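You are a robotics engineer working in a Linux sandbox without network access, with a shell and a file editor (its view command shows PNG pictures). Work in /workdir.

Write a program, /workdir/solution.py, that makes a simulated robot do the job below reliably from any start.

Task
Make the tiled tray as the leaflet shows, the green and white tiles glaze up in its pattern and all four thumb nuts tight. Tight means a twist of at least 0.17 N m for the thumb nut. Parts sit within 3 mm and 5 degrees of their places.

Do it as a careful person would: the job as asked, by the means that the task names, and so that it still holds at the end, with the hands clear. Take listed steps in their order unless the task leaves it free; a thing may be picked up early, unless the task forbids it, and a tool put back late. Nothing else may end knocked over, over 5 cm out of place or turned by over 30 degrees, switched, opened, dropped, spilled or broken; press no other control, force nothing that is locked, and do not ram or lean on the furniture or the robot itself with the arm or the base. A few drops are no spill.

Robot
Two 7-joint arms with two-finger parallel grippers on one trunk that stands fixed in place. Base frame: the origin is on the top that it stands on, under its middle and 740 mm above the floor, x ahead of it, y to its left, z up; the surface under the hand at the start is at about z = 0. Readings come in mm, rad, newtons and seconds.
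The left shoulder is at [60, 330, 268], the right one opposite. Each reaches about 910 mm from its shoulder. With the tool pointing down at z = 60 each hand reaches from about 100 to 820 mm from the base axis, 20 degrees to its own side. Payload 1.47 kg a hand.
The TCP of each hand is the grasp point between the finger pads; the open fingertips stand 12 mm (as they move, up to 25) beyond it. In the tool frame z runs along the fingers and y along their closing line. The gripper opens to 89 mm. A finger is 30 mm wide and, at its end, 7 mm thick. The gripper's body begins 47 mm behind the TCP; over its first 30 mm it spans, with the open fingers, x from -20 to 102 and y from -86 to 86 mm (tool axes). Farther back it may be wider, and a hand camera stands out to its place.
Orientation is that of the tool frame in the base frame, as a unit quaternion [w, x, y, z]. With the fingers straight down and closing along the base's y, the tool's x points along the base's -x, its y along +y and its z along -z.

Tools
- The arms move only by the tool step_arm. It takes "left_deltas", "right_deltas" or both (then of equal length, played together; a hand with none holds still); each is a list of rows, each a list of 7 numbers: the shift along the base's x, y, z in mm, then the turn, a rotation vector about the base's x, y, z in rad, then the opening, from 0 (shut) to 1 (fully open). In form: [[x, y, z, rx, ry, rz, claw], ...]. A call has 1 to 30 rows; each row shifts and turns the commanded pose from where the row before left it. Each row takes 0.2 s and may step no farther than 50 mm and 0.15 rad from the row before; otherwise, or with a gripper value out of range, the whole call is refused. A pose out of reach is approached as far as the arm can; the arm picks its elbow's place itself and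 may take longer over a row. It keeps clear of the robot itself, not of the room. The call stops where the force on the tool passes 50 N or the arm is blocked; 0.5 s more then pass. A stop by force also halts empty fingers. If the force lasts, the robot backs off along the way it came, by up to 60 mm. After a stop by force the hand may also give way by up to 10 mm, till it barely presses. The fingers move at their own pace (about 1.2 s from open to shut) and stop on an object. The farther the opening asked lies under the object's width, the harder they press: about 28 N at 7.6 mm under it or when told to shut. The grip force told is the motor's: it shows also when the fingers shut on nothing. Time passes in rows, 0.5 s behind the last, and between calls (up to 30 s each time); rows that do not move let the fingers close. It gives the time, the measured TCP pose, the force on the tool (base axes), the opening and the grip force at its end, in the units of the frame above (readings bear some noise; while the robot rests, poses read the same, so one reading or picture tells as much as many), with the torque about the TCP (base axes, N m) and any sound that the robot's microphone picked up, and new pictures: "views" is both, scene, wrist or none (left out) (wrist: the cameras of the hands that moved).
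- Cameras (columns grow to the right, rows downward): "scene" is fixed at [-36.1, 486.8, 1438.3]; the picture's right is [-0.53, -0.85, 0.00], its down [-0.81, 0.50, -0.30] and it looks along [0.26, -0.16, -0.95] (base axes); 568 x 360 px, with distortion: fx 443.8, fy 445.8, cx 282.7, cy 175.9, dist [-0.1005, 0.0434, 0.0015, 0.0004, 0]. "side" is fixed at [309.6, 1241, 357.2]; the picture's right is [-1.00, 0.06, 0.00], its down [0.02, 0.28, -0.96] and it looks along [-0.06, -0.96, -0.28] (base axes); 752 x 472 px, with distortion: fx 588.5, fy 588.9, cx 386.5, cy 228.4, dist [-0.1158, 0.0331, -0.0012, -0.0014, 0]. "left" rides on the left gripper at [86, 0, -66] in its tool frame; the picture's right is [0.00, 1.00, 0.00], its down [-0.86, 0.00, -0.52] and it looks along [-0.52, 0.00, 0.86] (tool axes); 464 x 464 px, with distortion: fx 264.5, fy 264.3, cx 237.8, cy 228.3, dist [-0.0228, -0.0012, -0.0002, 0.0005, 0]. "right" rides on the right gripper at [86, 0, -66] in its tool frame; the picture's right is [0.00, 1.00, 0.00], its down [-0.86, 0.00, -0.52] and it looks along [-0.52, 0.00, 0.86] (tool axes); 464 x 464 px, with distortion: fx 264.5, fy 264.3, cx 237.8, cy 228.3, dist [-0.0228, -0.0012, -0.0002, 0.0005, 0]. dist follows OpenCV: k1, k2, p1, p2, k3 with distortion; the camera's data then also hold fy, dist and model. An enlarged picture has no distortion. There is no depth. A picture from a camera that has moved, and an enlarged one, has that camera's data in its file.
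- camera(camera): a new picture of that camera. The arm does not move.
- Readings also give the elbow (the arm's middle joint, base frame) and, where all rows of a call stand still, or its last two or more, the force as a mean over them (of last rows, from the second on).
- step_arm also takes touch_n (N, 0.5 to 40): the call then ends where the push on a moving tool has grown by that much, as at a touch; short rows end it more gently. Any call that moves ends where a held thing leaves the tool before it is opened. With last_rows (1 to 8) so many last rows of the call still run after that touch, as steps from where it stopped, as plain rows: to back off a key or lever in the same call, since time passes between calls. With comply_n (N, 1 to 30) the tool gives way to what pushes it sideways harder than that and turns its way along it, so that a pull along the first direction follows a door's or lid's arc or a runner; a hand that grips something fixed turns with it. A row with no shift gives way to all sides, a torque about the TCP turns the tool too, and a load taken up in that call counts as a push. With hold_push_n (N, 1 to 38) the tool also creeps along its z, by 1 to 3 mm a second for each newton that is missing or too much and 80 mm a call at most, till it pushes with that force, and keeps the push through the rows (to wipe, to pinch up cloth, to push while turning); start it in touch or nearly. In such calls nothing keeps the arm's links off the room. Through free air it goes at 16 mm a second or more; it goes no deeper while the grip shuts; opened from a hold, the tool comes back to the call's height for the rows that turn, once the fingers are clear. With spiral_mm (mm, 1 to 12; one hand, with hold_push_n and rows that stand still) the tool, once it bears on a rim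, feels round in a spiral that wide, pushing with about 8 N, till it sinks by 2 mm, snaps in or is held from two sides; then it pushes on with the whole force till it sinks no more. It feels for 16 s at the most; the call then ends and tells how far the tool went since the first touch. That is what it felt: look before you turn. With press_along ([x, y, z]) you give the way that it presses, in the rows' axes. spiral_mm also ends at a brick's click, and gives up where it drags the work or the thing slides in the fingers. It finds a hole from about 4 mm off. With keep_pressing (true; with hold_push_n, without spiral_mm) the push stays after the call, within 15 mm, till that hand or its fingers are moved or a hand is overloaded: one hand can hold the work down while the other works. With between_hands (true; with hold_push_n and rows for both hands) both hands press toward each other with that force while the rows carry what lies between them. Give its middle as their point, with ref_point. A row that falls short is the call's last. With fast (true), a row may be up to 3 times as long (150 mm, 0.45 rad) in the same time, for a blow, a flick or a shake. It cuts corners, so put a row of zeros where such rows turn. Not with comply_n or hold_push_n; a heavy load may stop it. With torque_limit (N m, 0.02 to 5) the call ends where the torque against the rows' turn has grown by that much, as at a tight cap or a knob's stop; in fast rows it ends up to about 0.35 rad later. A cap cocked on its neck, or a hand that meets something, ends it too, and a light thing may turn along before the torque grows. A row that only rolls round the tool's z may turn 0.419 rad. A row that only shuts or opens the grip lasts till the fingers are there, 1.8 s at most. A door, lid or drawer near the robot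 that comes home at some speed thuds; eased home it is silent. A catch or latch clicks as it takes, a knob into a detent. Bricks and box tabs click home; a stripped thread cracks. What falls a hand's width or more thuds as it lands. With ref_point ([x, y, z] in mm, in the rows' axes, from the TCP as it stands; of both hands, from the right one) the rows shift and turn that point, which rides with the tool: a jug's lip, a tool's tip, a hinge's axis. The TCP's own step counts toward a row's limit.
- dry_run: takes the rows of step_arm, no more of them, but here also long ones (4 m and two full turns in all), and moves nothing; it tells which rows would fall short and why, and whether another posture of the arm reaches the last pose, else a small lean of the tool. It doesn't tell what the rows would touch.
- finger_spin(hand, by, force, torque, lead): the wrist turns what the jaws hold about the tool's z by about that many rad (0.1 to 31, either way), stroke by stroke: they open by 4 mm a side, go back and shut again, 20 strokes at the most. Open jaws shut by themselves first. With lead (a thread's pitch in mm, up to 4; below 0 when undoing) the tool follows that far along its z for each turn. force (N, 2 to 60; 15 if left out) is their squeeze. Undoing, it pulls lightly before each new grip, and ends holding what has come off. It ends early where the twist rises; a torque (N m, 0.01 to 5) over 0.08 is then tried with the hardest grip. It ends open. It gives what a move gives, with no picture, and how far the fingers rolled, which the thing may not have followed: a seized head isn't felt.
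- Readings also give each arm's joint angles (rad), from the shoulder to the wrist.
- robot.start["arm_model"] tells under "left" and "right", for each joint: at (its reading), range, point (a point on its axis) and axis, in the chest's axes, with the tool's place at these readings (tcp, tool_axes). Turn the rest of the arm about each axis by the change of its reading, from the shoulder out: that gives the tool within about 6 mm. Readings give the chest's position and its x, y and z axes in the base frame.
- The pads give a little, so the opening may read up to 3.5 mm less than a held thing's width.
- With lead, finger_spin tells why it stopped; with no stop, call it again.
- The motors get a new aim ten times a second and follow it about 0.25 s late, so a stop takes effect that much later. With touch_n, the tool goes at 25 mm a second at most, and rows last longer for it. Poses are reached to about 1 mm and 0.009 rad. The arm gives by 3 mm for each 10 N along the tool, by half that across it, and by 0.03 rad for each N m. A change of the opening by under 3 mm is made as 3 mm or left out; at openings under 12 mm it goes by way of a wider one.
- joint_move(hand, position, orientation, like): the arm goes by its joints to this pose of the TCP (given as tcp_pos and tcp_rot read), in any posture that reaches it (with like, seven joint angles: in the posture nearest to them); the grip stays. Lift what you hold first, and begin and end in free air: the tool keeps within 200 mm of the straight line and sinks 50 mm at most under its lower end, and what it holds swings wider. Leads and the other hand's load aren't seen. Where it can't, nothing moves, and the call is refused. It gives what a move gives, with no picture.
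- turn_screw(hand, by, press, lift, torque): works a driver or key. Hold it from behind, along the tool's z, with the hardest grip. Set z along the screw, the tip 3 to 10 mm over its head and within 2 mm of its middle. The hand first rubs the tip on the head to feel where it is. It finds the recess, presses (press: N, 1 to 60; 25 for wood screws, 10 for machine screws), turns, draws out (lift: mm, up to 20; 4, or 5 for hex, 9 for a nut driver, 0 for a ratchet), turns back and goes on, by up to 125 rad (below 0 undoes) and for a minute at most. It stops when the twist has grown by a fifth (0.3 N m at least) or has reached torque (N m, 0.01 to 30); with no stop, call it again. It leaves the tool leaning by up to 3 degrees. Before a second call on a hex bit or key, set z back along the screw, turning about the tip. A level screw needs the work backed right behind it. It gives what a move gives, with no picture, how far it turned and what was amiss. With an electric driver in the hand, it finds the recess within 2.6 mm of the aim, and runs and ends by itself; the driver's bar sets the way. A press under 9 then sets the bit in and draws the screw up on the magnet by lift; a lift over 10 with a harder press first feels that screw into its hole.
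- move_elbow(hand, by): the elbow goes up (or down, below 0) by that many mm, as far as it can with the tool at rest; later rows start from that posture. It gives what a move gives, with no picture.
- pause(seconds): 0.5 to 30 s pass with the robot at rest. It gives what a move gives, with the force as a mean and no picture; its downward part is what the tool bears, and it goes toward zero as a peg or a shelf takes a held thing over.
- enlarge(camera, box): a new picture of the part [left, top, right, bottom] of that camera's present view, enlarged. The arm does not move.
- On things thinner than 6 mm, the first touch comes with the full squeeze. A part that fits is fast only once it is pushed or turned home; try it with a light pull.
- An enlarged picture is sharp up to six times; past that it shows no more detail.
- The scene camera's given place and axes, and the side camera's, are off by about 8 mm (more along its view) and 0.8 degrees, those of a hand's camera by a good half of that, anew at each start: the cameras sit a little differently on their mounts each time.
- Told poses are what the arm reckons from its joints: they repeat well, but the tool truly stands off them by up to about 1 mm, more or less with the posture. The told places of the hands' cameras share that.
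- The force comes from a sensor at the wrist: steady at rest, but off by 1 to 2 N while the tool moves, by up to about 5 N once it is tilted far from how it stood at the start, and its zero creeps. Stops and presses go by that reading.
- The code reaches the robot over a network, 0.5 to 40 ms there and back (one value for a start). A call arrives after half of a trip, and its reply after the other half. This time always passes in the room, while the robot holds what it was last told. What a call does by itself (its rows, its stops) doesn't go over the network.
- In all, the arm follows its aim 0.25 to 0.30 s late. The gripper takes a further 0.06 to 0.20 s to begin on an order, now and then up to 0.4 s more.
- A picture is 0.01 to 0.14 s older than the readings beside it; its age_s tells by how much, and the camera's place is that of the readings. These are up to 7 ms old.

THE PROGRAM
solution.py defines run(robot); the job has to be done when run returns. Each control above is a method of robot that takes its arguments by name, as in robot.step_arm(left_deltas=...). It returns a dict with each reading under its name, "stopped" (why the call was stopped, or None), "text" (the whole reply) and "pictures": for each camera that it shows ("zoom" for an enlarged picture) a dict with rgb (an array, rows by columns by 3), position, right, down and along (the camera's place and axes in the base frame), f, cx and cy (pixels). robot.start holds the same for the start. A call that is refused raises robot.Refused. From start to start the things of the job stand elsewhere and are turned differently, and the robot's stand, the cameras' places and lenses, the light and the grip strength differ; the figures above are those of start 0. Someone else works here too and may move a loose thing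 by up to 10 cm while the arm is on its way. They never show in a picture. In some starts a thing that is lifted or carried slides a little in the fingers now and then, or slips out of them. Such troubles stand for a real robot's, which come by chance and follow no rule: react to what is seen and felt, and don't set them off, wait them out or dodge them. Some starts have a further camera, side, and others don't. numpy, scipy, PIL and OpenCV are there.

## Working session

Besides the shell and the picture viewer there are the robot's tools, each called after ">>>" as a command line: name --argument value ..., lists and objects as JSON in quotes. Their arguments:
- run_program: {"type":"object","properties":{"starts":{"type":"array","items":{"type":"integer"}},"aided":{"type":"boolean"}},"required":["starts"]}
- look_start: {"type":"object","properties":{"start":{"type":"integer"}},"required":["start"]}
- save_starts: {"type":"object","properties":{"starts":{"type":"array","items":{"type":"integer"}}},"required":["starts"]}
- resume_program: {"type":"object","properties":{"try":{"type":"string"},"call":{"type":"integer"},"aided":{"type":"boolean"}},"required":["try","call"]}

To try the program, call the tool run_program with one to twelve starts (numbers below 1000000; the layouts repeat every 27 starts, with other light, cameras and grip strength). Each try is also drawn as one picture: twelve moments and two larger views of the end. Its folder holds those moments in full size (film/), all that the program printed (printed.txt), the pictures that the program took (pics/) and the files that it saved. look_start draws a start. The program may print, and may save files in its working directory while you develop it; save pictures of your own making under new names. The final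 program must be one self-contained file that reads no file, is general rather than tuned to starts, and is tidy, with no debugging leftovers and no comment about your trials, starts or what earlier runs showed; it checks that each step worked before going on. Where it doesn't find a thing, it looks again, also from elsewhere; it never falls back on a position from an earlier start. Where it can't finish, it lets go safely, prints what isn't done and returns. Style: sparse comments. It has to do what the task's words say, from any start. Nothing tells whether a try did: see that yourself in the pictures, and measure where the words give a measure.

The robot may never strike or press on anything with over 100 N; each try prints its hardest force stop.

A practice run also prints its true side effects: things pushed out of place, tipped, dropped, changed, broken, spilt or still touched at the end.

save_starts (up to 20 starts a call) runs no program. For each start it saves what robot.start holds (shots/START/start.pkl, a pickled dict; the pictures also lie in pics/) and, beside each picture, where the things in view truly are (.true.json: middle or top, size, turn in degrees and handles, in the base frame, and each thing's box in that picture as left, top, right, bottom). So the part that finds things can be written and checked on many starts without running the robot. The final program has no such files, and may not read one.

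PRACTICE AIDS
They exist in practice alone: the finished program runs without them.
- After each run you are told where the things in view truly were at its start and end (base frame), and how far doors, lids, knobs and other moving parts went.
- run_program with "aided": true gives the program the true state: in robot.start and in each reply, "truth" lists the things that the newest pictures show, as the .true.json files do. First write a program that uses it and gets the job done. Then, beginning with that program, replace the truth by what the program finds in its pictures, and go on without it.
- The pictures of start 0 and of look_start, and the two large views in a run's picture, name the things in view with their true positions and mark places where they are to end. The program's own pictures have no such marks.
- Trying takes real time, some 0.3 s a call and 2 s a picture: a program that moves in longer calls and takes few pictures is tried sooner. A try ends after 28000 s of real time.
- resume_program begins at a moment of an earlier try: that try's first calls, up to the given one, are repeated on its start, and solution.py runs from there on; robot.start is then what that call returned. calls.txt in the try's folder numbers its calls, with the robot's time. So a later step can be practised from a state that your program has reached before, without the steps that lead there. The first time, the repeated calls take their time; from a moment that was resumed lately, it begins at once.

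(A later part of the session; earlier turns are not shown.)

```bash
cd /workdir && cat src/e_job.py
```

```text
# ---------------------------------------------------------------- the job

THREAD, STROKE, TIGHT, WELL_TIGHT = 5.6, 2.05, 0.17, 0.25
ATTEMPTS = 15
MOST_HEEL = 0.96  # beyond it the gripper's knuckle meets the table before the fingertips do


class Step:
    """A part's place on the board, where along it the fingers hold it, and how far off its place it is laid down."""

    def __init__(self, half_turn, kind, place, hold=0, offset=(0, 0)):
        self.kind, self.hold = kind, hold
        self.place = pose(yaw=half_turn * PI) @ pose(*place)
        self.laid = self.place @ pose(*offset)


STEPS = [Step(half_turn, *row) for row in [
    ('long rail', (0, -86.6, BOARD_TOP, 0), -38, (0, 0.6)),
    ('white tile', (-25.6, -25.2, BOARD_TOP, -PI / 2), 20),
    ('green tile', (-50.7, 50.9, BOARD_TOP, PI), 44, (43, 0)),
    ('green tile', (-76.0, -25.3, BOARD_TOP, PI / 2), 0, (0, 13)),
    ('short rail', (111.6, 0, BOARD_TOP, PI / 2), -14, (0, 0.6)),
    ('thumb nut', (111, 86, RAIL_TOP, 0)),
    ('thumb nut', (111, -86, RAIL_TOP, 0)),
] for half_turn in (0, 1)]


def turns(kind):
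    """The turns that leave a part of that kind looking the same."""
    return np.arange(12) * PI / 6 if kind == 'thumb nut' else (0, PI)


def grip_for(kind, shift=0.0, lean=0.0, heel=0.0):
    """The tool's pose in the part's frame; it leans about its y and heels about the part's length."""
    tips = max(FINGERTIPS[kind], 2 + 15 * abs(np.sin(lean)), 18 * abs(np.sin(heel)))
    return tool_pose(shift, 0, tips, 0) @ tipped(heel, lean) @ pose(z=-tip_reach(size_of(kind)[1]))


def all_grips(kind):
    """Every grip that can carry the part, with how much less it is liked than the plain one."""
    end = max(size_of(kind)[0] / 2 - 6, 10)
    ways = itertools.product({0, -0.35 * end, 0.35 * end, -0.7 * end, 0.7 * end}, (0, -0.25, 0.25, -0.45, 0.45))
    return sorted([(0.006 * abs(shift) + 1.2 * abs(lean), grip_for(kind, shift, lean)) for shift, lean in ways],
                  key=lambda way: way[0])


def fouling(T, gap, clutter):
    return ramp(box_distance(finger_boxes(gap), apply(inv(T), clutter)).min(initial=9), 2.5, 0)


def righting(part, turn, grip):
    """What a grip on a toppled part leaves to be desired, and the grip to put it down with so that it rolls back."""
    x, y, z = part.toppled @ (part.T @ pose(yaw=turn))[:3, :3]
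    shift, lean = apply(grip, [0, 0, tip_reach(part.size[1])])[0], np.arcsin(grip[2, 0])
    if part.material != BRASS:
        heel = 0 if part.is_tile else np.clip(-np.arctan2(y, z), -MOST_HEEL, MOST_HEEL)
        return 3 * abs(lean * heel), grip_for(part.kind, shift, lean, heel)
    wanted = wrap(-np.arctan2(x, z) - 1) + 1
    final = np.clip(lean + wanted, -0.45, 1.05)
    dislike = 2 * abs(y) + 2 * max(min(abs(wanted), 1.3) - abs(final - lean), 0) + ramp(abs(lean), 0.25, 0.4)
    return dislike, grip_for(part.kind, shift, final)


class Assembly(Rig):
    def __init__(self, robot):
        super().__init__(robot)
        self.tight = set()

    def misplacement(self, step, part):
        """How far the part is off its place in mm; a degree of turn counts as 0.7 mm."""
        off = inv(self.bench.board.T @ step.place) @ part.T
        return max(norm(off[:2, 3]), np.degrees(abs(wrap(yaw_of(off), PI))) * 0.7)

    # ------------------------------------------------------------ choosing grips

    def placings(self, step):
        """The ways to put the part in: risk, arm, grip, and the part's turn on its place."""
        body = outfit(size_of(step.kind)[1] + 8)
        for arm, turn in itertools.product(self.arms, turns(step.kind)):
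            grip = grip_for(step.kind, step.hold * (np.cos(turn) if 'tile' in step.kind else 1))
            T = self.bench.board.T @ step.laid @ pose(yaw=turn) @ grip
            rolls = np.linspace(0, STROKE, 4) if step.kind == 'thumb nut' else [0]
            yield max(self.risk(arm, T @ pose(yaw=roll), body) for roll in rolls), arm, grip, turn

    def picking(self, arm, part, grip):
        """The risk of taking the part with that grip, and the best way to do it."""
        others, options = [p for p in self.bench.parts if p is not part], [(HOPELESS, None)]
        for (dislike, play), turn in itertools.product(((0, 9), (0.15, 4)), turns(part.kind)):
            dislike += 2.5 * sum(norm(spot - part.centre) < 10 for spot in self.failed_picks)
            if part.toppled is not None:
                dislike += righting(part, turn, grip)[0]
            if dislike < cheapest(options)[0]:
                T, gap = part.T @ pose(yaw=turn) @ grip, part.size[1] + 2 * play
                risk = max(self.risk(arm, T, outfit(gap), others), self.risk(arm, T @ pose(z=-70), outfit(gap)))
                risk += fouling(T, gap, part.clutter)
                options.append((risk + dislike + 0.3 * self.effort(arm, T), (arm, part, grip, turn, gap)))
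        return cheapest(options)

    def any_picking(self, part):
        options = [(HOPELESS, None)]
        for (dislike, grip), arm in itertools.product(all_grips(part.kind), self.arms):
            if dislike < cheapest(options)[0]:
                risk, way = self.picking(arm, part, grip)
                options.append((risk + dislike, way))
        return cheapest(options)

    def free_spot(self, arm, takers, keep_off):
        """The tool's pose that lays its load on bare table where one of the takers can pick it up, or else back."""
        bench, kind, size = self.bench, arm.load.kind, arm.load.size
        room, body = bench.room(keep_off), arm.outfit()
        spine = np.outer(np.linspace(-0.5, 0.5, 7), [size[0] - size[1], 0, 0])
        spots = []
        for cell in bench.cells[::3, ::3][room[::3, ::3] > size[1] / 2 + 12]:
            reach = [norm((cell - a.shoulder)[:2]) for a in (arm, takers[0][0])]
            rough = 0.0006 * norm(cell - arm.T[:3, 3]) + ramp(max(reach), 560, 720) + ramp(min(reach), 290, 200)
            for yaw in np.arange(12) * PI / 6 if rough < 2 else []:
                T = pose(*cell[:2], 0, yaw_of(arm.T) + yaw)
                margin = bench.read(room, apply(T, spine)).min() - size[1] / 2
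                if margin > 12:
                    spots.append((rough + 0.4 * ramp(margin, 45, 22) + 0.02 * abs(wrap(yaw)), T))
        options = [(HOPELESS, arm.taken_at)]
        for rough, T in sorted(spots, key=lambda spot: spot[0])[:1500]:
            if rough + 0.15 < cheapest(options)[0]:
                points = apply(T @ inv(arm.grasp), body)
                risk = rough + self.risk(arm, T @ inv(arm.grasp), body, bench.parts)
                risk += ramp(bench.read(room, points[points[:, 2] < 25]).min(), 15, 5)
                if risk < cheapest(options)[0]:
                    taking = min(self.picking(taker, Part(kind, T), grip)[0] for taker, grip in takers)
                    options.append((risk + min(taking, 4), T @ inv(arm.grasp)))
        return cheapest(options)[1]

    # ------------------------------------------------------------ handling

    def pick(self, arm, part, grip, turn, gap):
        bench, upright = self.bench, part.toppled is None
        part.T = part.T @ pose(yaw=turn)
        self.travel(arm, part.T @ grip @ pose(z=-70), gap)
        if part not in self.study(arm.look(), part):
            bench.forget(part)
            raise Mishap(f'the {part.kind} is no longer where it was')
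        if upright:
            bench.settle(part)
        target = part.T @ grip
        arm.line(raised(target, 34))
        arm.line(raised(target, 22))
        self.failed_picks.append(part.centre)
        if arm.touch(target, 0, 4, 4) > 2.5:
            part.trust = GLIMPSED
            raise Mishap(f'the fingers found no room beside the {part.kind}')
        if abs(arm.grip(part.size[1] - 10) - part.size[1] + 0.5) > (3 if upright else 7):
            bench.forget(part)
            raise Mishap(f'the fingers missed the {part.kind}')
        self.failed_picks.pop()
        bench.loose.remove(part)
        arm.load, arm.grasp, arm.taken_at = part, inv(grip if upright else righting(part, 0, grip)[1]), target
        self.rise(arm)
        if not arm.holds():
            raise Mishap(f'the {part.kind} slipped out of the fingers')

    def gauge_load(self, arm):
        """Measures how the load sits in the fingers; gives the picture."""
        view, part = arm.look(), arm.load
        if not arm.holds():
            raise Mishap(f'the {part.kind} slipped out of the fingers')
        freedom = [3, 1, 2, 0.002, 0.05, 0.002] if part.material == BRASS else [8, 1, 3, 0.005, 0.1, 0.01]
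        trials = [(0.45, part.T)]
        for reach in (3, 6, 12):
            if cheapest(trials)[0] > 0.12:
                part.T = trials[0][1]
                doubt = 1 - fit([view], [part], self.bench.parts, freedom, reach).support
                trials.append((doubt + 0.01 * norm(difference(trials[0][1], part.T)), part.T))
        part.T = cheapest(trials)[1]
        arm.grasp = inv(view.tool) @ part.T
        return view

    def release(self, arm, play):
        T = arm.T @ arm.grasp
        part, arm.load = Part(arm.load.kind, pose(*T[:3, 3], yaw_of(T))), None
        arm.follow([arm.T] * 3, [part.size[1] + 2 * play] * 3)
        return part

    def set_aside(self, arm, takers=None, keep_off=()):
        upright = arm.load.toppled is None
        if upright:
            self.gauge_load(arm)
        target = self.free_spot(arm, takers or [(arm, grip_for(arm.load.kind))], keep_off)
        self.travel(arm, target)
        arm.line(raised(target, 16), 12)
        arm.touch(target, 6, 1.5)
        part = self.release(arm, 8 if upright or arm.load.is_tile else 2)
        part.trust = SURVEYED if upright else GLIMPSED
        self.bench.settle(part)
        self.bench.loose.append(part)
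        arm.line(arm.T @ pose(z=-20), 5)
        self.rise(arm)

    def move_aside(self, part, takers=None, keep_off=()):
        _, way = self.any_picking(part)
        if not way:
            part.trust = GLIMPSED
            if part.material == BRASS or tilt_of(part.T) > 0.12 or not self.loosen(part):
                self.shove(part)
            raise Mishap(f'neither hand can take the {part.kind}')
        self.pick(*way)
        self.set_aside(way[0], takers, keep_off)

    def clear_away(self, hinders, keep_off=()):
        """Moves the loose parts that hinder aside, the uppermost first."""
        for _ in STEPS:
            if parts := [part for part in self.bench.loose if hinders(part)]:
                self.move_aside(max(parts, key=lambda part: part.centre[2]), keep_off=keep_off)

    def loosen(self, part):
        """Slides a level part away from what keeps the fingers off it; False if that would not help."""
        start, others = part.T, [p for p in self.bench.parts if p is not part]
        room, options = min(clearance(part.points(10), others), 0), [(HOPELESS, start)]
        for direction in RING[::6]:
            for length in (12, 24, 36):
                part.T = start @ pose(*length * direction)
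                if clearance(part.points(10), others) < room - 2 or part.distance(part.clutter - [0, 0, 5]).min(initial=9) < -2:
                    break
                options.append((self.any_picking(part)[0] + 0.01 * length, part.T))
        part.T, goal = start, cheapest(options)[1]
        if goal is not start:
            self.drag(part, goal)
            part.T = goal
        return goal is not start

    def shove(self, part):
        """Pushes a part along with the shut fingers, off what it leans on and toward free table."""
        others, room = [p for p in self.bench.parts if p is not part], self.bench.room(())
        options = [(HOPELESS, None, None, None)]
        for arm, turn, quarter in itertools.product(self.arms, turns(part.kind), range(4)):
            behind, ahead = apply(part.T @ pose(yaw=turn), [[-part.size[0] / 2 - 22, 0, 0], [part.size[0] / 2 + 40, 0, 0]])
            T = tool_pose(*behind[:2], max(behind[2], 0) + 2 + tip_reach(0), yaw_of(part.T) + turn + quarter * PI / 2)
            motion = pose(*50 * unit((ahead - behind)[:2]))
            risk = max(self.risk(arm, at, outfit(0), others) + fouling(at, 0, part.clutter) for at in (T, motion @ T))
            options.append((risk + self.effort(arm, T) + ramp(self.bench.read(room, ahead[None])[0], 40, 0), arm, T, motion))
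        _, arm, T, motion = cheapest(options)
        if arm:
            self.travel(arm, T, 0)
            arm.touch(T, 0, 4)
            arm.shift(z=0.7)
            arm.line(motion @ arm.T, 4, touch_n=6)
            self.rise(arm)
            part.T = pose(*0.8 * motion[:2, 3]) @ part.T

    def drag(self, part, goal):
        """Slides a tile or rail to the goal by pressing the spread fingertips on it."""
        gap, motion, options = 56, goal @ inv(part.T), []
        for arm, turn in itertools.product(self.arms, (PI / 2, -PI / 2)):
            T = part.T @ tool_pose(0, 0, part.size[2] + tip_reach(gap), turn)
            risk = max(self.risk(arm, T, outfit(gap), self.bench.rails), self.risk(arm, motion @ T, outfit(gap)))
            options.append((risk + self.effort(arm, T), arm, T))
        _, arm, T = cheapest(options)
        self.travel(arm, T, gap)
        arm.line(raised(T, 6), 16)
        if abs(arm.touch(T, 4, 0.7)) > 3:
            raise Mishap(f'the {part.kind} is not at the height that was expected')
        arm.shift(z=-1.7)
        arm.line(motion @ arm.T, 3, 0.02)
        self.rise(arm)

    def hauling(self, goal):
        """The risk of sliding the tray there by one of its rails, and the arm, the rail and the tool's pose for it."""
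        motion, body, options = goal @ inv(self.bench.board.T), outfit(32), []
        for arm, rail, shift, turn in itertools.product(self.arms, self.bench.rails, (-50, 0, 50), (0, PI)):
            T = rail.T @ pose(z=1.5, yaw=turn) @ grip_for('short rail', shift)
            risk = max(self.risk(arm, T, body, self.bench.loose), self.risk(arm, motion @ T, body))
            options.append((risk + self.effort(arm, T) + 0.002 * abs(shift), arm, rail, T))
        return cheapest(options)

    def haul(self, goal):
        bench, (_, arm, rail, T) = self.bench, self.hauling(goal)
        motion = goal @ inv(bench.board.T)
        self.travel(arm, T, 32)
        self.make_way(arm, [motion @ T])
        arm.line(raised(T, 14), 16)
        if arm.touch(T, 0, 3) > 2.5 or abs(arm.grip(rail.size[1] - 10) - rail.size[1]) > 4:
            raise Mishap("the fingers missed the tray's rail")
        arm.line(motion @ arm.T, 5, 0.02)
        bench.move_tray(goal)
        arm.shift(*2.5 * unit(rail.centre - bench.board.centre)[:2])
        arm.grip(rail.size[1] + 8)
        self.rise(arm)

    # ------------------------------------------------------------ the steps

    def position_tray(self, step):
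        """Slides the tray to where the hands can work on it, if it lies awkwardly for the step."""
        bench, start = self.bench, self.bench.board.T
        later = [other for other in STEPS if other not in bench.placed and other is not step]

        def sweep(move):
            return [Part('board', advanced(start, move * share)) for share in (0.25, 0.5, 0.75, 1)]

        def in_the_way(move, parts, margin=8):
            return [p for p in parts if clearance(p.points(20), sweep(move)) < margin]

        def awkwardness(T):
            bench.move_tray(T)
            now, *risks = [cheapest(self.placings(other))[0] for other in [step, *later]]
            bench.move_tray(start)
            return 1.2 * now + min(max(risks, default=0) + 0.2 * sum(risks), 1.7)

        if not bench.rails or cheapest(self.placings(step))[0] < 0.8:
            return
        options = [(awkwardness(start), None)]
        moves = [np.array([x, y, 0, 0, 0, yaw]) for x, y in itertools.product(range(-180, 181, 30), repeat=2)
                 for yaw in (0, -0.4, 0.4)]
        for move in sorted(moves, key=norm)[1:]:
            goal = advanced(start, move)
            trouble = 0.5 + 0.003 * apart(start, goal)
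            if trouble < cheapest(options)[0] and not in_the_way(move, bench.rests, 22):
                trouble += ramp(bench.hazard(Part('board', goal).points(20)).max(), -40, -10)
                trouble += sum(0.3 + p.size[0] / 400 for p in in_the_way(move, bench.loose)) + 0.5 * self.hauling(goal)[0]
                if trouble < cheapest(options)[0]:
                    options.append((trouble + awkwardness(goal), move))
        move = cheapest(options)[1]
        if move is not None:
            self.clear_away(lambda part: in_the_way(move, [part]), sweep(move))
            self.haul(advanced(start, move))
            self.inspect()

    def choose_first_side(self):
        """The pattern is the same after a half turn, so the long rail that is easier to place may go first."""
        first, second = (cheapest(self.placings(step))[0] for step in STEPS[:2])
        if second < first:
            self.bench.move_tray(self.bench.board.T @ pose(yaw=PI))

    def adopt(self, step):
        """Counts a part that has fallen into the step's place as placed; so too a tile that can only be slid there."""
        bench = self.bench
        for part in bench.lying(step.kind):
            if bench.board.distance(part.centre) < 25 and part.toppled is None:
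                off = inv(bench.board.T @ step.place) @ part.T
                if part.is_tile:
                    fits = norm(off[:2, 3]) < 55 and abs(wrap(yaw_of(off), PI)) < 0.3 or self.any_picking(part)[0] > 3
                else:
                    fits = norm(off[:2, 3]) < 2
                if fits and tilt_of(off) < 0.06 and off[2, 3] < 3 + THREAD * (part.material == BRASS):
                    bench.loose.remove(part)
                    bench.placed[step] = part
                    return True
        return False

    def clear_site(self, step):
        bench = self.bench
        site = Part(step.kind, bench.board.T @ step.laid)
        needed = np.vstack([site.points(8), apply(site.T @ grip_for(step.kind, step.hold), outfit(site.size[1] + 10))])
        self.clear_away(lambda part: clearance(needed, [part]) < 5 or bench.is_heaped(part))

    def fetch(self, step):
        """Picks up a part for the step, first passing it on if no one grip can both take and place it."""
        for count in range(1, 8):
            self.take_stock([step.kind], 1 if self.bench.lying(step.kind) else 10)
            parts, placings = self.bench.lying(step.kind), sorted(self.placings(step), key=lambda way: way[0])
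            if not parts:
                raise Mishap(f'no {step.kind} was found')
            if placings[0][0] > HOPELESS:
                raise Mishap(f"neither hand reaches the {step.kind}'s place")
            options, upright = [(2 * HOPELESS, None, 0)], [p for p in parts if p.toppled is None]
            for arm in self.arms:
                for (risk, _, grip, turn), part in itertools.product([w for w in placings if w[1] is arm][:2], upright):
                    pick_risk, way = self.picking(arm, part, grip)
                    options.append((risk + pick_risk, way, turn))
            risk, way, turn = cheapest(options)
            relay = placings[0][0] + 0.9 * count
            if risk > relay:
                relay_risk, relay_part = cheapest((self.any_picking(p)[0], p) for p in parts)
                if risk > relay + relay_risk or not way:
                    self.move_aside(relay_part, [placings[0][1:3]])
                    continue
            self.pick(*way)
            return way[0], turn
        raise Mishap(f'the {step.kind} could not be taken in a way that suits its place')

    def line_up(self, arm, site):
        """Looks at load and tray together; gives the tool's pose that puts the load on the site."""
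        beside = pose(*-30 * unit(site[:2, 3])) @ site @ pose(x=-16 * (arm.load.material == WOOD))
        self.travel(arm, self.bench.board.T @ beside @ inv(arm.grasp))
        if not self.bench.track(self.gauge_load(arm)):
            self.relocate_tray()
            self.travel(arm, self.bench.board.T @ beside @ inv(arm.grasp))
            if not self.bench.track(self.gauge_load(arm), 3, 0.5):
                raise Mishap('the tray is not where it was last seen')
        target = self.bench.board.T @ site @ inv(arm.grasp)
        fingers = apply(raised(target, 3), outfit(arm.load.size[1] + 4))
        if tilt_of(target) > 0.2 or clearance(fingers, self.bench.tray) < 0:
            raise Mishap(f'the {arm.load.kind} has slid too far in the fingers')
        return target

    def seat(self, arm, step, target):
        """Lowers a rail or tile, feeling for the way in; True if it went all the way down."""
        for radius in (0, 0.8) if arm.load.is_tile else (0, 0.8, 1.4, 2.0, 1.4):
            if radius:
                arm.circle(radius)
            if arm.touch(target, 3, 1.2) < 3.5:
                self.gauge_load(arm)
                if arm.load.top < step.place[2, 3] + arm.load.size[2] + 4:
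                    if not arm.load.is_tile:
                        arm.shift(*1.6 * unit(arm.load.centre - self.bench.board.centre)[:2])
                    return True
        return False

    def start_thread(self, arm, target):
        """Sets the nut on the stud and gives it a first turn; True if it then withstands a light pull."""
        weight = arm.reading('contact_force')[2]
        if arm.touch(target, -2, 0.5, 2) > STUD_TOP - RAIL_TOP + 3:
            return False
        arm.shift(z=-0.7)
        nut = arm.T @ arm.grasp
        arm.follow([nut @ pose(z=-a / (2 * PI), yaw=-a) @ inv(arm.grasp) for a in np.linspace(0, STROKE, 15)[1:]])
        for pull, back in ((2.2, 1.5), (1.8, 3.3)):
            arm.shift(z=pull)
            if weight - arm.reading('contact_force')[2] > 1.3:
                arm.shift(z=-back)
                return True
        return False

    def put_in(self, step):
        bench = self.bench
        arm, turn = self.fetch(step)
        site = step.laid @ pose(yaw=turn)
        for offset in ((0, 0), (0, 0), (0, 1), (0.9, -0.5), (-0.9, -0.5)):
            target = self.line_up(arm, site @ pose(*offset))
            arm.line(self.lifted(arm, target), 10)
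            arm.hover(target, STUD_TOP + 4 - step.place[2, 3])
            if self.start_thread(arm, target) if step.kind == 'thumb nut' else self.seat(arm, step, target):
                part = bench.placed[step] = self.release(arm, 3 if 'tile' in step.kind else 4)
                part.T[2, 3] = BOARD_TOP
                if not part.is_tile:
                    part.T = raised(bench.board.T @ step.place, THREAD * (part.material == BRASS))
                return arm, bench.board.T @ site
        raise Mishap(f'the {step.kind} does not go into its place')

    def tighten(self, step, arm=None, site=None):
        """Runs the nut down with quick strokes, and tightens it with ones that feel the torque."""
        nut, grip = self.bench.placed[step], grip_for(step.kind)
        shut, free = 16, 29
        if arm:
            start = site @ grip
            arm.roll_to(raised(start, 3))
        else:
            _, arm, _, turn = cheapest(self.placings(step))
            start = self.bench.board.T @ step.place @ pose(yaw=turn) @ grip
            self.travel(arm, start, free + 6)
            arm.line(raised(start, 5), 5)
        arm.line(start)
        arm.grip(shut)
        arc = [pose(z=a / (2 * PI), yaw=a) for a in np.linspace(0, STROKE, 6)]
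        stroke, gaps = arc[1:] + arc[::-1] + arc[:1], [shut] * 5 + [free] * 6 + [shut]
        for _ in range(int((nut.T[2, 3] - RAIL_TOP - 1.3) * PI / STROKE)):
            if abs(arm.reading('opening') - 2 * NUT_RADIUS) > 3:
                raise Mishap('the fingers lost the thumb nut')
            nut.T = raised(nut.T, -STROKE / PI)
            if not arm.follow([arm.T @ T for T in stroke * 2], gaps * 2, torque_limit=0.12):
                break
        for count in range(24):
            if abs(wrap(yaw_of(arm.T) - yaw_of(start))) > 0.1:
                arm.grip(max(free, arm.gap))
                arm.roll_to(start)
            slipping = count > 7 and count % 2
            if arm.wring(1.2, TIGHT + 0.003 * (23 - count)) if slipping else arm.spin(STROKE, WELL_TIGHT):
                nut.T = self.bench.board.T @ step.place
                self.tight.add(step)
                return
        raise Mishap('the thumb nut does not get tight')

    def inspect(self):
        """Measures where the tiles lie in the tray, and checks that nothing is missing from it."""
        bench, views = self.bench, []
        doubtful = list(bench.placed.values())
        for roll in (None, 1.6, -1.6):
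            views.append(self.look_at(bench.board.centre, CLOSE, roll=roll))
            if not bench.track(views[-1]):
                self.relocate_tray()
                continue
            doubtful = [part for part in doubtful if not bench.confirm(views[-1], part)]
            self.study(views[-1])
            if not doubtful:
                return
        for part in doubtful:
            buried = clearance(part.points(10) + [0, 0, 9], bench.loose) < 5
            glints = part.material == BRASS and max(colour_match(view, part, bench.parts)[0] for view in views) > 0.5
            if not buried and not glints:
                bench.forget(part)
                raise Mishap(f'a {part.kind} is not in its place')

    def slide_home(self, step):
        tile, home = self.bench.placed[step], self.bench.board.T @ step.place
        goal = home @ pose(yaw=PI * (home[:2, 0] @ tile.T[:2, 0] < 0))
        self.drag(tile, goal @ inv(pose(*tile.T[:2, 3], BOARD_TOP, yaw_of(tile.T))) @ tile.T)
        tile.T = goal

    def worst_tile(self):
        return best([(0, None)] + [(self.misplacement(step, p), step) for step, p in self.bench.placed.items() if p.is_tile])

    def true_up(self):
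        for allowed in (1.4, 1.6, 1.8, 2.0, 2.2, 2.4):
            self.inspect()
            error, step = self.worst_tile()
            if error < allowed:
                return
            self.slide_home(step)
        raise Mishap(f'a {step.kind} does not slide to its place')

    def build(self, steps):
        for step in steps:
            hand = ()
            if step not in self.bench.placed:
                self.tight.discard(step)
                if not self.adopt(step):
                    self.clear_site(step)
                    if self.worst_tile()[0] > 2.5:
                        self.true_up()
                    self.position_tray(step)
                    self.clear_site(step)
                    hand = self.put_in(step)
                if 'tile' in step.kind and self.misplacement(step, self.bench.placed[step]) > 5:
                    self.slide_home(step)
            if step.kind == 'thumb nut' and step not in self.tight:
                self.tighten(step, *hand)
        self.true_up()

    # ------------------------------------------------------------ mishaps

    def free_hands(self):
        for arm in self.arms:
            if arm.load and not arm.holds():
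                arm.load.T = arm.T @ arm.grasp
                self.bench.forget(arm.load)
                arm.load = None
            if not arm.load and arm.reading('grasp_force') > 4:
                arm.grip(min(arm.reading('opening') + 8, FULL_GAP))
            self.rise(arm)
        for arm in self.arms:
            if arm.load:
                self.set_aside(arm)

    def insist(self, action, *arguments):
        self.failed_aims, self.failed_picks = [], []
        for attempt in range(ATTEMPTS):
            try:
                if attempt:
                    self.free_hands()
                    if all(arm.calibrated for arm in self.arms):
                        if not self.bench.track(self.look_at(self.bench.board.centre, CLOSE)):
                            self.relocate_tray()
                        self.take_stock()
                        self.inspect()
                return action(*arguments)
            except (Mishap, self.robot.Refused) as trouble:
                if attempt == ATTEMPTS - 1:
                    raise
                if self.aim:
                    self.failed_aims += [self.aim] * (3 if isinstance(trouble, Blocked) else 1)

    def withdraw(self):
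        try:
            self.free_hands()
        finally:
            for arm in self.arms:
                if arm.load:
                    arm.line(raised(arm.T, -arm.T[2, 3]), 3, touch_n=3)
                    self.release(arm, 6)
                arm.line(raised(arm.T, max(CLOSE - arm.T[2, 3], 0)))


def run(robot):
    job = Assembly(robot)
    try:
        job.insist(job.survey)
        job.choose_first_side()
        for count in range(1, len(STEPS) + 1):
            job.insist(job.build, STEPS[:count])
    except (Mishap, robot.Refused) as trouble:
        left = [step.kind for step in STEPS if step not in (job.tight if step.kind == 'thumb nut' else job.bench.placed)]
        print(f'The tray is not finished: {trouble}. Still to be fitted: {", ".join(left) or "nothing"}.')
    try:
        job.withdraw()
    except (Mishap, robot.Refused) as trouble:
        print(f'The hands may not be clear: {trouble}.')
```

```bash
cd /workdir && cat src/c_bench.py src/d_rig.py
```

```text
# ---------------------------------------------------------------- what is known of the table

VOXEL, CELL, HEADROOM = 20, 10, 265
CORNER = np.array([-400, -1100, 30])


class Bench:
    """The parts, the table's top as last seen, and the space that the cameras have seen to be empty."""

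    def __init__(self):
        self.voxels = np.mgrid[-400:1201:VOXEL, -1100:1101:VOXEL, 30:311:VOXEL].transpose(1, 2, 3, 0)
        self.cells = np.mgrid[-400:1201:CELL, -1100:1101:CELL, 8:9].transpose(1, 2, 3, 0)[:, :, 0]
        self.empty = np.zeros(self.voxels.shape[:3], bool)
        self.depth = np.zeros(self.voxels.shape[:3])
        self.seen = np.full(self.cells.shape[:2], UNSEEN, np.uint8)
        self.top = np.zeros(self.cells.shape[:2], bool)
        self.unsearched = np.ones(self.cells.shape[:2])
        self.board, self.placed, self.loose, self.rests, self.last_loss = None, {}, [], [], None

    @property
    def tray(self):
        return [self.board, *self.placed.values()] if self.board else []

    @property
    def parts(self):
        return self.tray + self.loose

    @property
    def rails(self):
        return [p for p in self.tray if p.material == WOOD]

    def known(self, kind):
        return [p for p in self.parts if p.kind == kind]

    def lying(self, kind):
        return [p for p in self.loose if p.kind == kind]

    def chart(self, view, margin=8):
        """Enters what the view shows; space is empty where the table or a known part shows behind it."""
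        clear = cv2.morphologyEx((view.labels == TABLE).astype(np.uint8), cv2.MORPH_OPEN, np.ones((5, 5)))
        labels, slant = view.label_at(self.cells), norm((self.cells - view.eye)[..., :2], axis=-1) / view.eye[2]
        hidden = (wider_than(labels == WHITE, 80) | wider_than(labels != TABLE, 150)) & ~np.isin(labels, (TABLE, PLY))
        np.copyto(self.seen, labels, where=(labels != UNSEEN) & ~hidden & (slant < np.where(self.seen == UNSEEN, 2.2, 1.2)))
        regions, _ = ndimage.label(ndimage.binary_opening(self.seen == TABLE, np.ones((4, 4))))
        large = (np.bincount(regions.ravel()) > 80)[regions] & (regions > 0)
        if large.any():
            hull = cv2.convexHull(np.argwhere(large | self.top)[:, ::-1].astype(np.int32))
            self.top = cv2.fillConvexPoly(np.zeros_like(self.seen), hull, 1) > 0

        clear |= view.covered(self.parts, margin)
        clear = cv2.morphologyEx(clear, cv2.MORPH_CLOSE, np.ones((11, 11))) * (view.labels != UNSEEN)
        self.empty |= view.label(view.project(self.voxels), clear) > 0
        empty = (self.empty | (self.voxels[..., 2] > HEADROOM)) & self.top[::2, ::2, None]
        self.depth = VOXEL * np.where(empty, 0.5 - ndimage.distance_transform_edt(empty),
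                                      ndimage.distance_transform_edt(~empty) - 0.5)

    def hazard(self, points):
        """How deep the points lie in space that isn't known to be empty; below zero if they stay out."""
        return ndimage.map_coordinates(self.depth, ((points - CORNER) / VOXEL).T, order=1, mode='nearest').T

    def room(self, keep_off):
        """For each cell, how far the table is bare round it."""
        bare = (self.seen == TABLE) & self.top
        for part in [*self.parts, *self.rests, *keep_off]:
            bare[bare] = part.distance(self.cells[bare]) > (35 if part.kind == 'board' else 5)
        return CELL * ndimage.distance_transform_edt(bare)

    @staticmethod
    def read(chart, points):
        return ndimage.map_coordinates(chart, ((points - CORNER)[:, :2] / CELL).T, order=1)

    def level(self, part):
        """A tile's slope is hard to see, but it can't have one if its middle is down on what lies under it."""
        floors = [p.T[2, 3] + p.size[2] for p in self.parts if p.distance(np.r_[part.centre[:2], p.centre[2]]) < 0]
        floors += [REST_TOP for rest in self.rests if rest.distance(part.centre) < 10]
        if part.is_tile and tilt_of(part.T) < 0.17 and abs(part.T[2, 3] - max(floors, default=0)) < 2:
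            part.T = pose(*part.centre[:2], max(floors, default=0), yaw_of(part.T))

    def settle(self, part):
        """Sets a level part down on the table, on a rest or on the part that it lies on."""
        footprint = part.points(12) * [1, 1, 0]
        below = [p for p in self.parts if p is not part and p.distance(footprint + [0, 0, p.centre[2]]).min() < 0]
        levels = [0] + ([p.T[2, 3] + p.size[2] for p in below] or [REST_TOP * part.is_tile])
        height = max(part.T[2, 3] + 1.5 * part.is_tile, 0)
        level = min(levels, key=lambda z: abs(z - height))
        if abs(level - height) < 4 + 2 * part.is_tile and tilt_of(part.T) * part.size[0] < 7.5:
            part.T = pose(*part.T[:2, 3], level, yaw_of(part.T))

    def refit(self, view, part):
        """Measures a loose part anew, or drops it if it is gone; True if the view shows it about where it was."""
        others = [p for p in self.parts if p is not part]
        trial, colour = Part(part.kind, part.T), colour_match(view, part, others)[0]
        result = fit_lying(view, trial, others)
        fitted = result.support > 0.7 and result.spread < 2 and colour_match(view, trial, others)[0] > 0.7
        if fitted and part.toppled is None:
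            part.T = trial.T
        if not fitted and result.share > 0.5 and colour < 0.35:
            self.loose.remove(part)
        return fitted or (part.trust == EXAMINED and colour > 0.6)

    def refresh(self, view, wanted=None):
        """Brings the loose parts up to date; gives those that the view has shown clearly."""
        far = [p for p in self.loose if p is not wanted
               and (view.label_at(p.centre) == UNSEEN or norm((p.centre - view.eye)[:2]) > 1.1 * view.eye[2])]
        sure = [p for p in list(self.loose) if p not in far and self.refit(view, p)]
        for part in discover(view, self.tray + sure + far):
            part.trust = max([GLIMPSED] + [min(p.trust, SURVEYED) for p in self.lying(part.kind)
                                           if norm(p.centre - part.centre) < 4])
            self.loose = [p for p in self.loose if p in sure or p.distance(part.points(10)).min() > 0] + [part]
            sure.append(part)
        return sure

    def rummage(self, views, kind, near, radius, decoys=()):
        """A rough guess at a fallen part round that point, from colour that no known part accounts for."""
        material, size, images = MATERIAL[kind], size_of(kind), []
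        worth = np.full(UNSEEN + 1, -1.0)
        worth[[WOOD, PLY, BRASS]] = {BRASS: (0.2, 0, 1), WOOD: (1, -0.5, 1)}.get(material, -1)
        worth[[material, UNSEEN]] = 1, 0
        for view in views:
            known = view.covered([p for p in [*self.parts, *decoys] if p.material == material], 2)
            images.append(np.minimum(worth[view.labels], 1 - 0.9 * known))
        matches, yaws = [], np.arange(0, PI, PI if material == BRASS else 14 / size[0])
        for z in (8, 18, 28, 38, 48) if len(views) > 1 else (18,):
            grid = plane(near, radius, 3, z)
            image = np.mean([view.label(view.project(grid), image) for view, image in zip(views, images)], 0)
            inside = np.where(self.hazard(plane(near, radius, 3, 90)) < 10, image, -1)
            matches.append(match(grid, inside, -1.5 * (image - 0.2).clip(0), kind, yaws, 16))
        score, T = best(matches)
        return score, Part(kind, T @ pose(z=-0.6 * size[2]))

    def clutter_round(self, views, part):
        """Points of the tile rests near the part."""
        grid = plane(part.centre, int(part.size[0] / 2 + 40), 4, REST_TOP - 1)
        labels = np.array([view.label(view.project(grid), np.where(view.covered(self.parts, 3), UNSEEN, view.labels))
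                           for view in views])
        return grid[np.isin(labels, (WOOD, PLY)).any(0) & (labels != TABLE).all(0)]

    def is_heaped(self, part):
        """Whether the part lies on the tray or on another part."""
        return clearance(part.points(8) - [0, 0, 5], [p for p in self.parts if p.centre[2] < part.centre[2] - 3]) < -1.5

    def confirm(self, view, part):
        """Whether the view shows a part of the tray about where it should be; a tile's place is taken from it."""
        others = [p for p in self.parts if p is not part]
        for reach in (3, 12) if part.is_tile else (3,):
            trial = Part(part.kind, part.T)
            trial.inlaid = part.is_tile
            result = fit([view], [trial], others, flat(0.3), reach)
            if result.support > 0.6 and colour_match(view, trial, others)[0] > 0.6:
                if not part.is_tile:
                    return True
                if result.spread < 1:
                    part.T = pose(*trial.T[:2, 3], BOARD_TOP, yaw_of(trial.T))
                    return True
        return False

    def forget(self, part):
        """Gives the part up for lost, and marks its surroundings as the place to look for it."""
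        self.loose = [p for p in self.loose if p is not part]
        self.placed = {step: p for step, p in self.placed.items() if p is not part}
        distance = norm((self.cells - part.centre)[..., :2], axis=-1)
        self.seen[distance < 60], self.unsearched[distance < 300], self.last_loss = part.material, 1, part.centre

    def track(self, view, play=2, support=0.65, share=0):
        """Measures the board with its rails anew; False if too little of their edges is about where it was."""
        frame = [self.board, *self.rails]
        trial, freedom = [Part(p.kind, p.T) for p in frame], play * np.array([1, 1, 0.5, 0.001, 0.001, 0.005])
        result = fit([view], trial, [p for p in self.parts if p not in frame], freedom, play + 1)
        if result.support < support or result.spread > 3 or result.share < share:
            return False
        self.move_tray(pose(*trial[0].T[:2, 3], 0, yaw_of(trial[0].T)))
        return True

    def find_tray(self, view, near):
        """Matches the tray's rectangle of colour round that point, then fits it to its edges."""
        grid, before = plane(near, 320, 5, BOARD_TOP), self.board.T
        labels = view.label(view.project(grid), np.where(view.covered(view.loads, 2), UNSEEN, view.labels))
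        image = np.isin(labels, [WOOD] + [p.material for p in self.tray]).astype(float) - (labels == TABLE)
        _, T = match(grid, image, -0.4 * image, 'board', yaw_of(before) + np.arange(-15, 15) * PI / 30, 20)
        self.move_tray(raised(T, -BOARD_TOP))
        if self.track(view, 20, 0.6, 0.35):
            return True
        self.move_tray(before)
        return False

    def move_tray(self, T):
        motion = T @ inv(self.board.T)
        for part in self.tray:
            part.T = motion @ part.T

    def lead(self, kinds):
        """The most promising place to look for parts of those kinds, and how often it has been searched."""
        open_cells = self.top.copy()
        for part in self.parts if 'board' not in kinds else []:
            open_cells[open_cells] = part.distance(self.cells[open_cells]) > 20
        promise = [ndimage.gaussian_filter((8 * likeness(self.seen, MATERIAL[kind]) ** 2 + 0.3 * (self.seen != TABLE))
                                           * open_cells, np.sqrt(size_of(kind)[1]) / 3) for kind in kinds]
        cell = (np.max(promise, 0) * self.unsearched).argmax()
        point, searched = self.cells.reshape(-1, 3)[cell], round(-np.log(self.unsearched.flat[cell]))
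        self.unsearched[norm(self.cells - point, axis=-1) < 100] /= np.e
        return point, searched


def wider_than(mask, width):
    """The regions of a mask of cells that are at least that wide."""
    core = ndimage.distance_transform_edt(mask) > width / 2 / CELL
    return core.any() & (ndimage.distance_transform_edt(~core) < width / 2 / CELL + 2)


def clearance(points, parts):
    middle = points.mean(0)
    radius = norm(points - middle, axis=1).max() + 60
    return min([p.distance(points).min() for p in parts if norm(p.centre - middle) < radius + norm(p.size) / 2] + [60])


# ---------------------------------------------------------------- moving about and looking

HIGH, SURVEY, CLOSE, LOW = 330, 300, 170, 105
MAST_RADIUS, BASE_RADIUS, EASY_RADIUS, FOREARM_BOW = 42, 65, 420, 110
HOPELESS = 7
SIDES = (-1.8, 0, 1.8)


def ramp(value, fine, risky):
    """0 on the safe side of fine, 1 at risky, and steeply more beyond."""
    return max((value - fine) / (risky - fine), 0) ** 2


class Rig:
    """Both arms with their cameras: picks safe poses and ways, and keeps the bench up to date."""

    def __init__(self, robot):
        self.robot, self.bench = robot, Bench()
        self.arms = [Arm(robot, 'left'), Arm(robot, 'right')]
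        self.aim, self.failed_aims, self.failed_picks = None, [], []

    def other(self, arm):
        return self.arms[arm is self.arms[0]]

    def risk(self, arm, T, body, obstacles=()):
        """How risky it is to have the body's points at that tool pose; trouble begins at about 1."""
        points, skeleton = apply(T, body), arm.skeleton(T)
        elbow, wrist, flange = skeleton[[4, 9, 14]]
        span, radius = norm(wrist - arm.shoulder), norm((flange - arm.shoulder)[:2])
        bearing, roll = arm.polar(T)[[1, 3]]
        forearm, side = unit(wrist - elbow), np.array([-np.sin(bearing), np.cos(bearing), 0])
        roll = max(abs(roll), abs(np.arctan2(forearm @ T[:3, 1], forearm @ T[:3, 0])))
        bend, leaning_back = np.linalg.det([[forearm, T[:3, 2], side], [arm.shoulder - elbow, side, [0, 0, 1]]])
        flank = side * arm.outward * (FOREARM_BOW + 0.7 * max(leaning_back, 0))  # such an elbow drifts sideways
        posts = np.array([[0, 0], self.other(arm).shoulder[:2], arm.shoulder[:2]])
        to_posts = cdist(points[:, :2], posts) - [MAST_RADIUS, BASE_RADIUS, BASE_RADIUS]
        to_posts[:, 1] -= np.interp(points[:, 2], [130, 220], [0, 60])
        hazard = self.bench.hazard(points).max()
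        to_mast, to_other = cdist(skeleton[:15, :2], posts[:2]).min(0)
        risk = (ramp(span, 620, 636) + 0.1 * ramp(span, 450, 620) + ramp(radius, 240, 205) + ramp(radius, 206, 196)
                + ramp(roll, 2.4, 2.95) + 0.01 * roll ** 2 + ramp(-arm.outward * bearing, 1.6, 2.0)
                + 1.5 * tilt_of(T) * ramp(bend, 0.45, 0.1)
                + ramp(to_posts.min(), 32, 10) + ramp(to_mast, 135, 90) + ramp(to_other, 210, 160)
                + 1.5 * np.log1p(ramp(hazard, -28, 3) + 3 * ramp(hazard, -10, 5))
                + 0.5 * ramp(self.bench.hazard(skeleton[4:8] + flank).max(), -110, 130) + ramp(wrist[2], 135, 85))
        if obstacles:
            hand = points[:len(hand_points(0))] + [0, 0, 3]
            risk += ramp(clearance(hand, obstacles), 5, 1.5) + ramp(hand[:, 2].min(), 3, -1)
        for failed_arm, aim in self.failed_aims:
            if failed_arm is arm:
                risk += 0.5 * np.exp(-norm(difference(aim, T) / [40, 40, 200, 0.5, 0.5, 0.5]) ** 2)
        return risk

    def effort(self, arm, T):
        return 0.0003 * norm(T[:3, 3] - arm.T[:3, 3]) + 0.03 * abs(arm.polar(T)[3] - arm.present_polar()[3])

    def lifted(self, arm, T):
        """The pose, raised so that the fingers and their load, which may droop, pass over all parts."""
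        skyline, points = max([STUD_TOP] + [p.top for p in self.bench.parts]), arm.outfit()
        lowest = (apply(T, points)[:, 2] - 0.05 * norm(points, axis=1)).min()
        return raised(T, max(skyline + 19 - lowest, 0))

    def route(self, arm, target):
        """Poses on a way round the shoulder to the target, by a detour if that is safer."""
        start, end, body = arm.present_polar(), arm.polar(target), arm.outfit()

        def through(*corners, step=60, turn=0.3):
            poses = []
            for a, b in zip(corners, corners[1:]):
                d = b - a
                length, angle = norm([d[0], max(a[0], b[0]) * d[1], d[2]]), abs(d[1] + d[3]) + norm(d[4:])
                poses += [arm.from_polar(*p) for p in np.linspace(a, b, int(max(length / step, angle / turn)) + 2)[1:]]
            return poses

        def rating(*corners):
            risks = [self.risk(arm, T, body) for T in through(*corners)]
            return max(max(risks) - unavoidable, 0) + 0.03 * sum(risks) + 0.004 * len(risks), corners

        unavoidable = max(self.risk(arm, T, body) for T in (arm.T, target))
        ways = [rating(start, end)]
        if ways[0][0] > 0.3 + 0.1 * unavoidable:
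            middle = (start + end) / 2
            for radius, bearings, z, roll in itertools.product(
                    (250, 320, 390, 460, 530, 610), ([start[1]], [middle[1]], [end[1]], [start[1], end[1]]),
                    (middle[2], max(start[2], end[2], 200)), (start[3], middle[3], end[3])):
                ways.append(rating(start, *[np.r_[radius, bearing, z, roll, middle[4:]] for bearing in bearings], end))
            for z in (200, HIGH):
                ways.append(rating(start, *[np.r_[p[:2], max(z, p[2]), p[3:]] for p in (start, end)], end))
        return through(*cheapest(ways)[1], step=32 if arm.load else 46, turn=0.14)

    def rise(self, arm):
        target = self.lifted(arm, arm.T)
        if target[2, 3] > arm.T[2, 3] + 2:
            try:
                arm.line(target, 16)
            except Blocked:
                radius, bearing, z, roll = arm.polar(target)[:4]
                arm.line(arm.from_polar(radius + np.clip(EASY_RADIUS - radius, -40, 40), bearing, z, roll), 10)
                raise

    def make_way(self, arm, poses):
        """Takes the other arm away if it is near those poses of this one."""
        other = self.other(arm)
        busy = np.vstack([np.r_[arm.skeleton(T), apply(T, arm.outfit()[::9] * 0.6)] for T in poses[::-3]])

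        def crowding(T):
            return (ramp(cdist(other.skeleton(T)[3:], busy).min(), 270, 190)
                    + 0.5 * ramp(cdist([other.bulge(T)], busy).min(), 190, 130))

        if crowding(other.T) > 0.15:
            outward, roll = other.outward, np.clip(other.present_polar()[3], -1.3, 1.3)
            z, *lean = other.polar(other.T)[[2, 4, 5]] if other.load else [HIGH]
            parks = [other.from_polar(radius, outward * bearing, z, roll, *lean)
                     for radius in (250, 340, 460) for bearing in np.arange(-0.6, 1.9, 0.3)]
            _, park = cheapest((2 * crowding(T) + self.risk(other, T, other.outfit()) - 0.03 * outward * other.polar(T)[1], T)
                               for T in parks)
            if crowding(park) < crowding(other.T) - 0.1:
                self.travel(other, park, first=False)

    def tidy_posture(self, arm, allowed):
        """Stands an empty hand upright, and unwinds the arm, if either is far from its usual posture."""
        high = tool_pose(*arm.T[:2, 3], max(arm.T[2, 3], CLOSE), yaw_of(arm.T))
        if (arm.winding() > allowed or tilt_of(arm.T) > 0.5) and not arm.load and self.risk(arm, high, arm.outfit()) < 0.6:
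            arm.line(high)
            if arm.winding() > 0.5:
                arm.unwind()

    def travel(self, arm, target, gap=None, first=True):
        """Goes to the target, or over it if it is low; the arm that comes first has the right of way."""
        self.rise(arm)
        self.tidy_posture(arm, 1.2)
        start, poses = arm.T, self.route(arm, self.lifted(arm, target))
        if first:
            self.make_way(arm, poses)
        self.aim = arm, target
        try:
            arm.follow(poses, [arm.gap if gap is None else gap] * len(poses))
        except Blocked:
            reached = np.argmin([apart(T, arm.T) for T in poses])
            arm.line(poses[reached - 4] if reached >= 4 else start)
            raise
        if target[2, 3] >= CLOSE:
            self.tidy_posture(arm, 0.5)

    def viewpoint(self, point, height, arms, roll):
        """Cost, arm and pose for a picture of that point: from that height if it is safe, with about that roll."""
        options = [(2 * HOPELESS, arms[0], arms[0].T)]
        stands = [(0, height, 0.45), (0.3, height, 0.65), (1.3, height, 0.85),
                  (2.5, SURVEY, 0.45), (2.8, SURVEY, 0.65), (3, SURVEY, 0.85), (3.3, SURVEY, 1.3)]
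        for (dislike, z, slant), arm, yaw in itertools.product(stands, arms, np.arange(16) * PI / 8):
            if dislike < cheapest(options)[0]:
                T = tool_pose(*point[:2], z, yaw + yaw_of(arm.T)) @ pose(x=slant * (z + 66) - 86)
                unwanted = self.effort(arm, T) if roll is None else 0.3 * (arm.polar(T)[3] - roll) ** 2
                risk = self.risk(arm, T, outfit(FULL_GAP))
                options.append((risk + 0.6 * risk ** 2 + dislike + unwanted, arm, T))
        return cheapest(options)

    def strain(self, arm, point, height):
        """How hard it is for the arm to look at the point from three sides."""
        return 0.3 * (arm is not self.aim[0]) + sum(self.viewpoint(point, height, [arm], roll)[0] for roll in SIDES)

    def look_at(self, point, height, arms=None, roll=None):
        _, arm, T = self.viewpoint(point, height, arms or [arm for arm in self.arms if not arm.load], roll)
        self.travel(arm, T, None if arm.load else FULL_GAP)
        return arm.look()

    def study(self, view, wanted=None):
        sure = self.bench.refresh(view, wanted)
        self.bench.chart(view)
        return sure

    def glance(self):
        self.bench.chart(View(self.robot.camera(camera='scene')['pictures']['scene']), 20)

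    def find_board(self):
        bench = self.bench
        bench.board = bench.board or Part('board', pose())
        for roll in (None, 0, 1.5, -1.5, None, 0):
            point, _ = bench.lead(['board'])
            view = self.look_at(point, SURVEY, roll=roll)
            if bench.find_tray(view, point):
                return
            bench.chart(view)
            self.glance()
        raise Mishap('the board was not found')

    def relocate_tray(self):
        for roll in (None, 1.5, -1.5):
            near = self.bench.board.centre
            if self.bench.find_tray(self.look_at(near, SURVEY, roll=roll), near):
                return
        self.glance()
        self.find_board()

    def calibrate(self, arm, play):
        board, views = Part('board', self.bench.board.T), []
        side = np.copysign(1, arm.present_polar()[3])
        for height, roll in ((SURVEY, 1.9), (SURVEY, 0), (SURVEY, -1.9), (LOW, -1.4), (LOW, 1.4)):
            views.append(self.look_at(board.centre, height, [arm], side * roll))
            self.bench.chart(views[-1])
        error, support = fit_mount(views, board, play)
        if support < 0.55:
            raise Mishap(f'the {arm.name} camera could not be calibrated')
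        arm.error, arm.calibrated = error, True
        self.bench.move_tray(board.T)
        for view in views:
            self.study(view)

    def examine(self, guess):
        """Looks from three sides at what may be a fallen part, and enters it as it truly lies; False if it is none."""
        bench, height = self.bench, guess.centre[2] + 95 + guess.size[0] / 4
        arm = min(self.arms, key=lambda arm: self.strain(arm, guess.centre, height))
        views = [self.look_at(guess.centre, height, [arm], roll) for roll in SIDES]
        bench.loose = [p for p in bench.loose if p is not guess]
        _, guess = bench.rummage(views, guess.kind, guess.centre, int(guess.size[0] / 2 + 50))
        agreement, part = recognise(views, guess, bench.parts)
        if agreement < 0.68 or clearance(part.centre[None], bench.tray + bench.lying(part.kind)) < part.size[2] / 2 - 4:
            return False
        bench.level(part)
        stand_in(part)
        if part.toppled is None:
            bench.settle(part)
        bench.loose.append(part)
        part.trust, part.clutter = EXAMINED, bench.clutter_round(views, part)
        return True

    def missing(self, kinds):
        return [kind for kind in kinds if len(self.bench.known(kind)) < KIT[kind]]

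    def search(self, kinds, looks):
        """Looks around till all parts of those kinds are known."""
        bench, decoys = self.bench, []
        for look in range(looks):
            if not self.missing(kinds):
                return
            at_loss = bench.last_loss is not None and look % 3 == 0
            point, searched = (bench.last_loss, look // 3) if at_loss else bench.lead(self.missing(kinds))
            view = self.look_at(point, (SURVEY, CLOSE)[searched % 2], roll=(None, 1.7, -1.7, 0, None)[searched % 5])
            self.study(view)
            for kind in self.missing(kinds) if searched or bench.last_loss is not None else ():
                score, guess = bench.rummage([view], kind, point, 210, decoys)
                if score > 0.35 and not self.examine(guess):
                    decoys.append(guess)

    def take_stock(self, kinds=KIT, looks=7):
        """Finds the missing parts of those kinds, and makes sure how each new one lies."""
        for _ in range(2):
            self.search(kinds, looks)
            if all([self.examine(part) for part in list(self.bench.loose) if part.trust == GLIMPSED]):
                return

    def survey(self):
        if not all(arm.calibrated for arm in self.arms):
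            self.glance()
            for arm in self.arms:
                arm.line(raised(arm.T, HIGH - arm.T[2, 3]))
                self.bench.chart(arm.look())
            self.find_board()
            handier_first = sorted(self.arms, key=lambda arm: self.strain(arm, self.bench.board.centre, SURVEY))
            for arm, play in zip(handier_first, (30, 0.8)):
                self.glance()
                self.calibrate(arm, play)
        self.glance()
        self.search(KIT, 10)
        for part in self.bench.loose:
            part.trust = max(part.trust, SURVEYED)
        self.bench.rests = [Part(p.kind, p.T) for p in self.bench.loose if p.is_tile]
```

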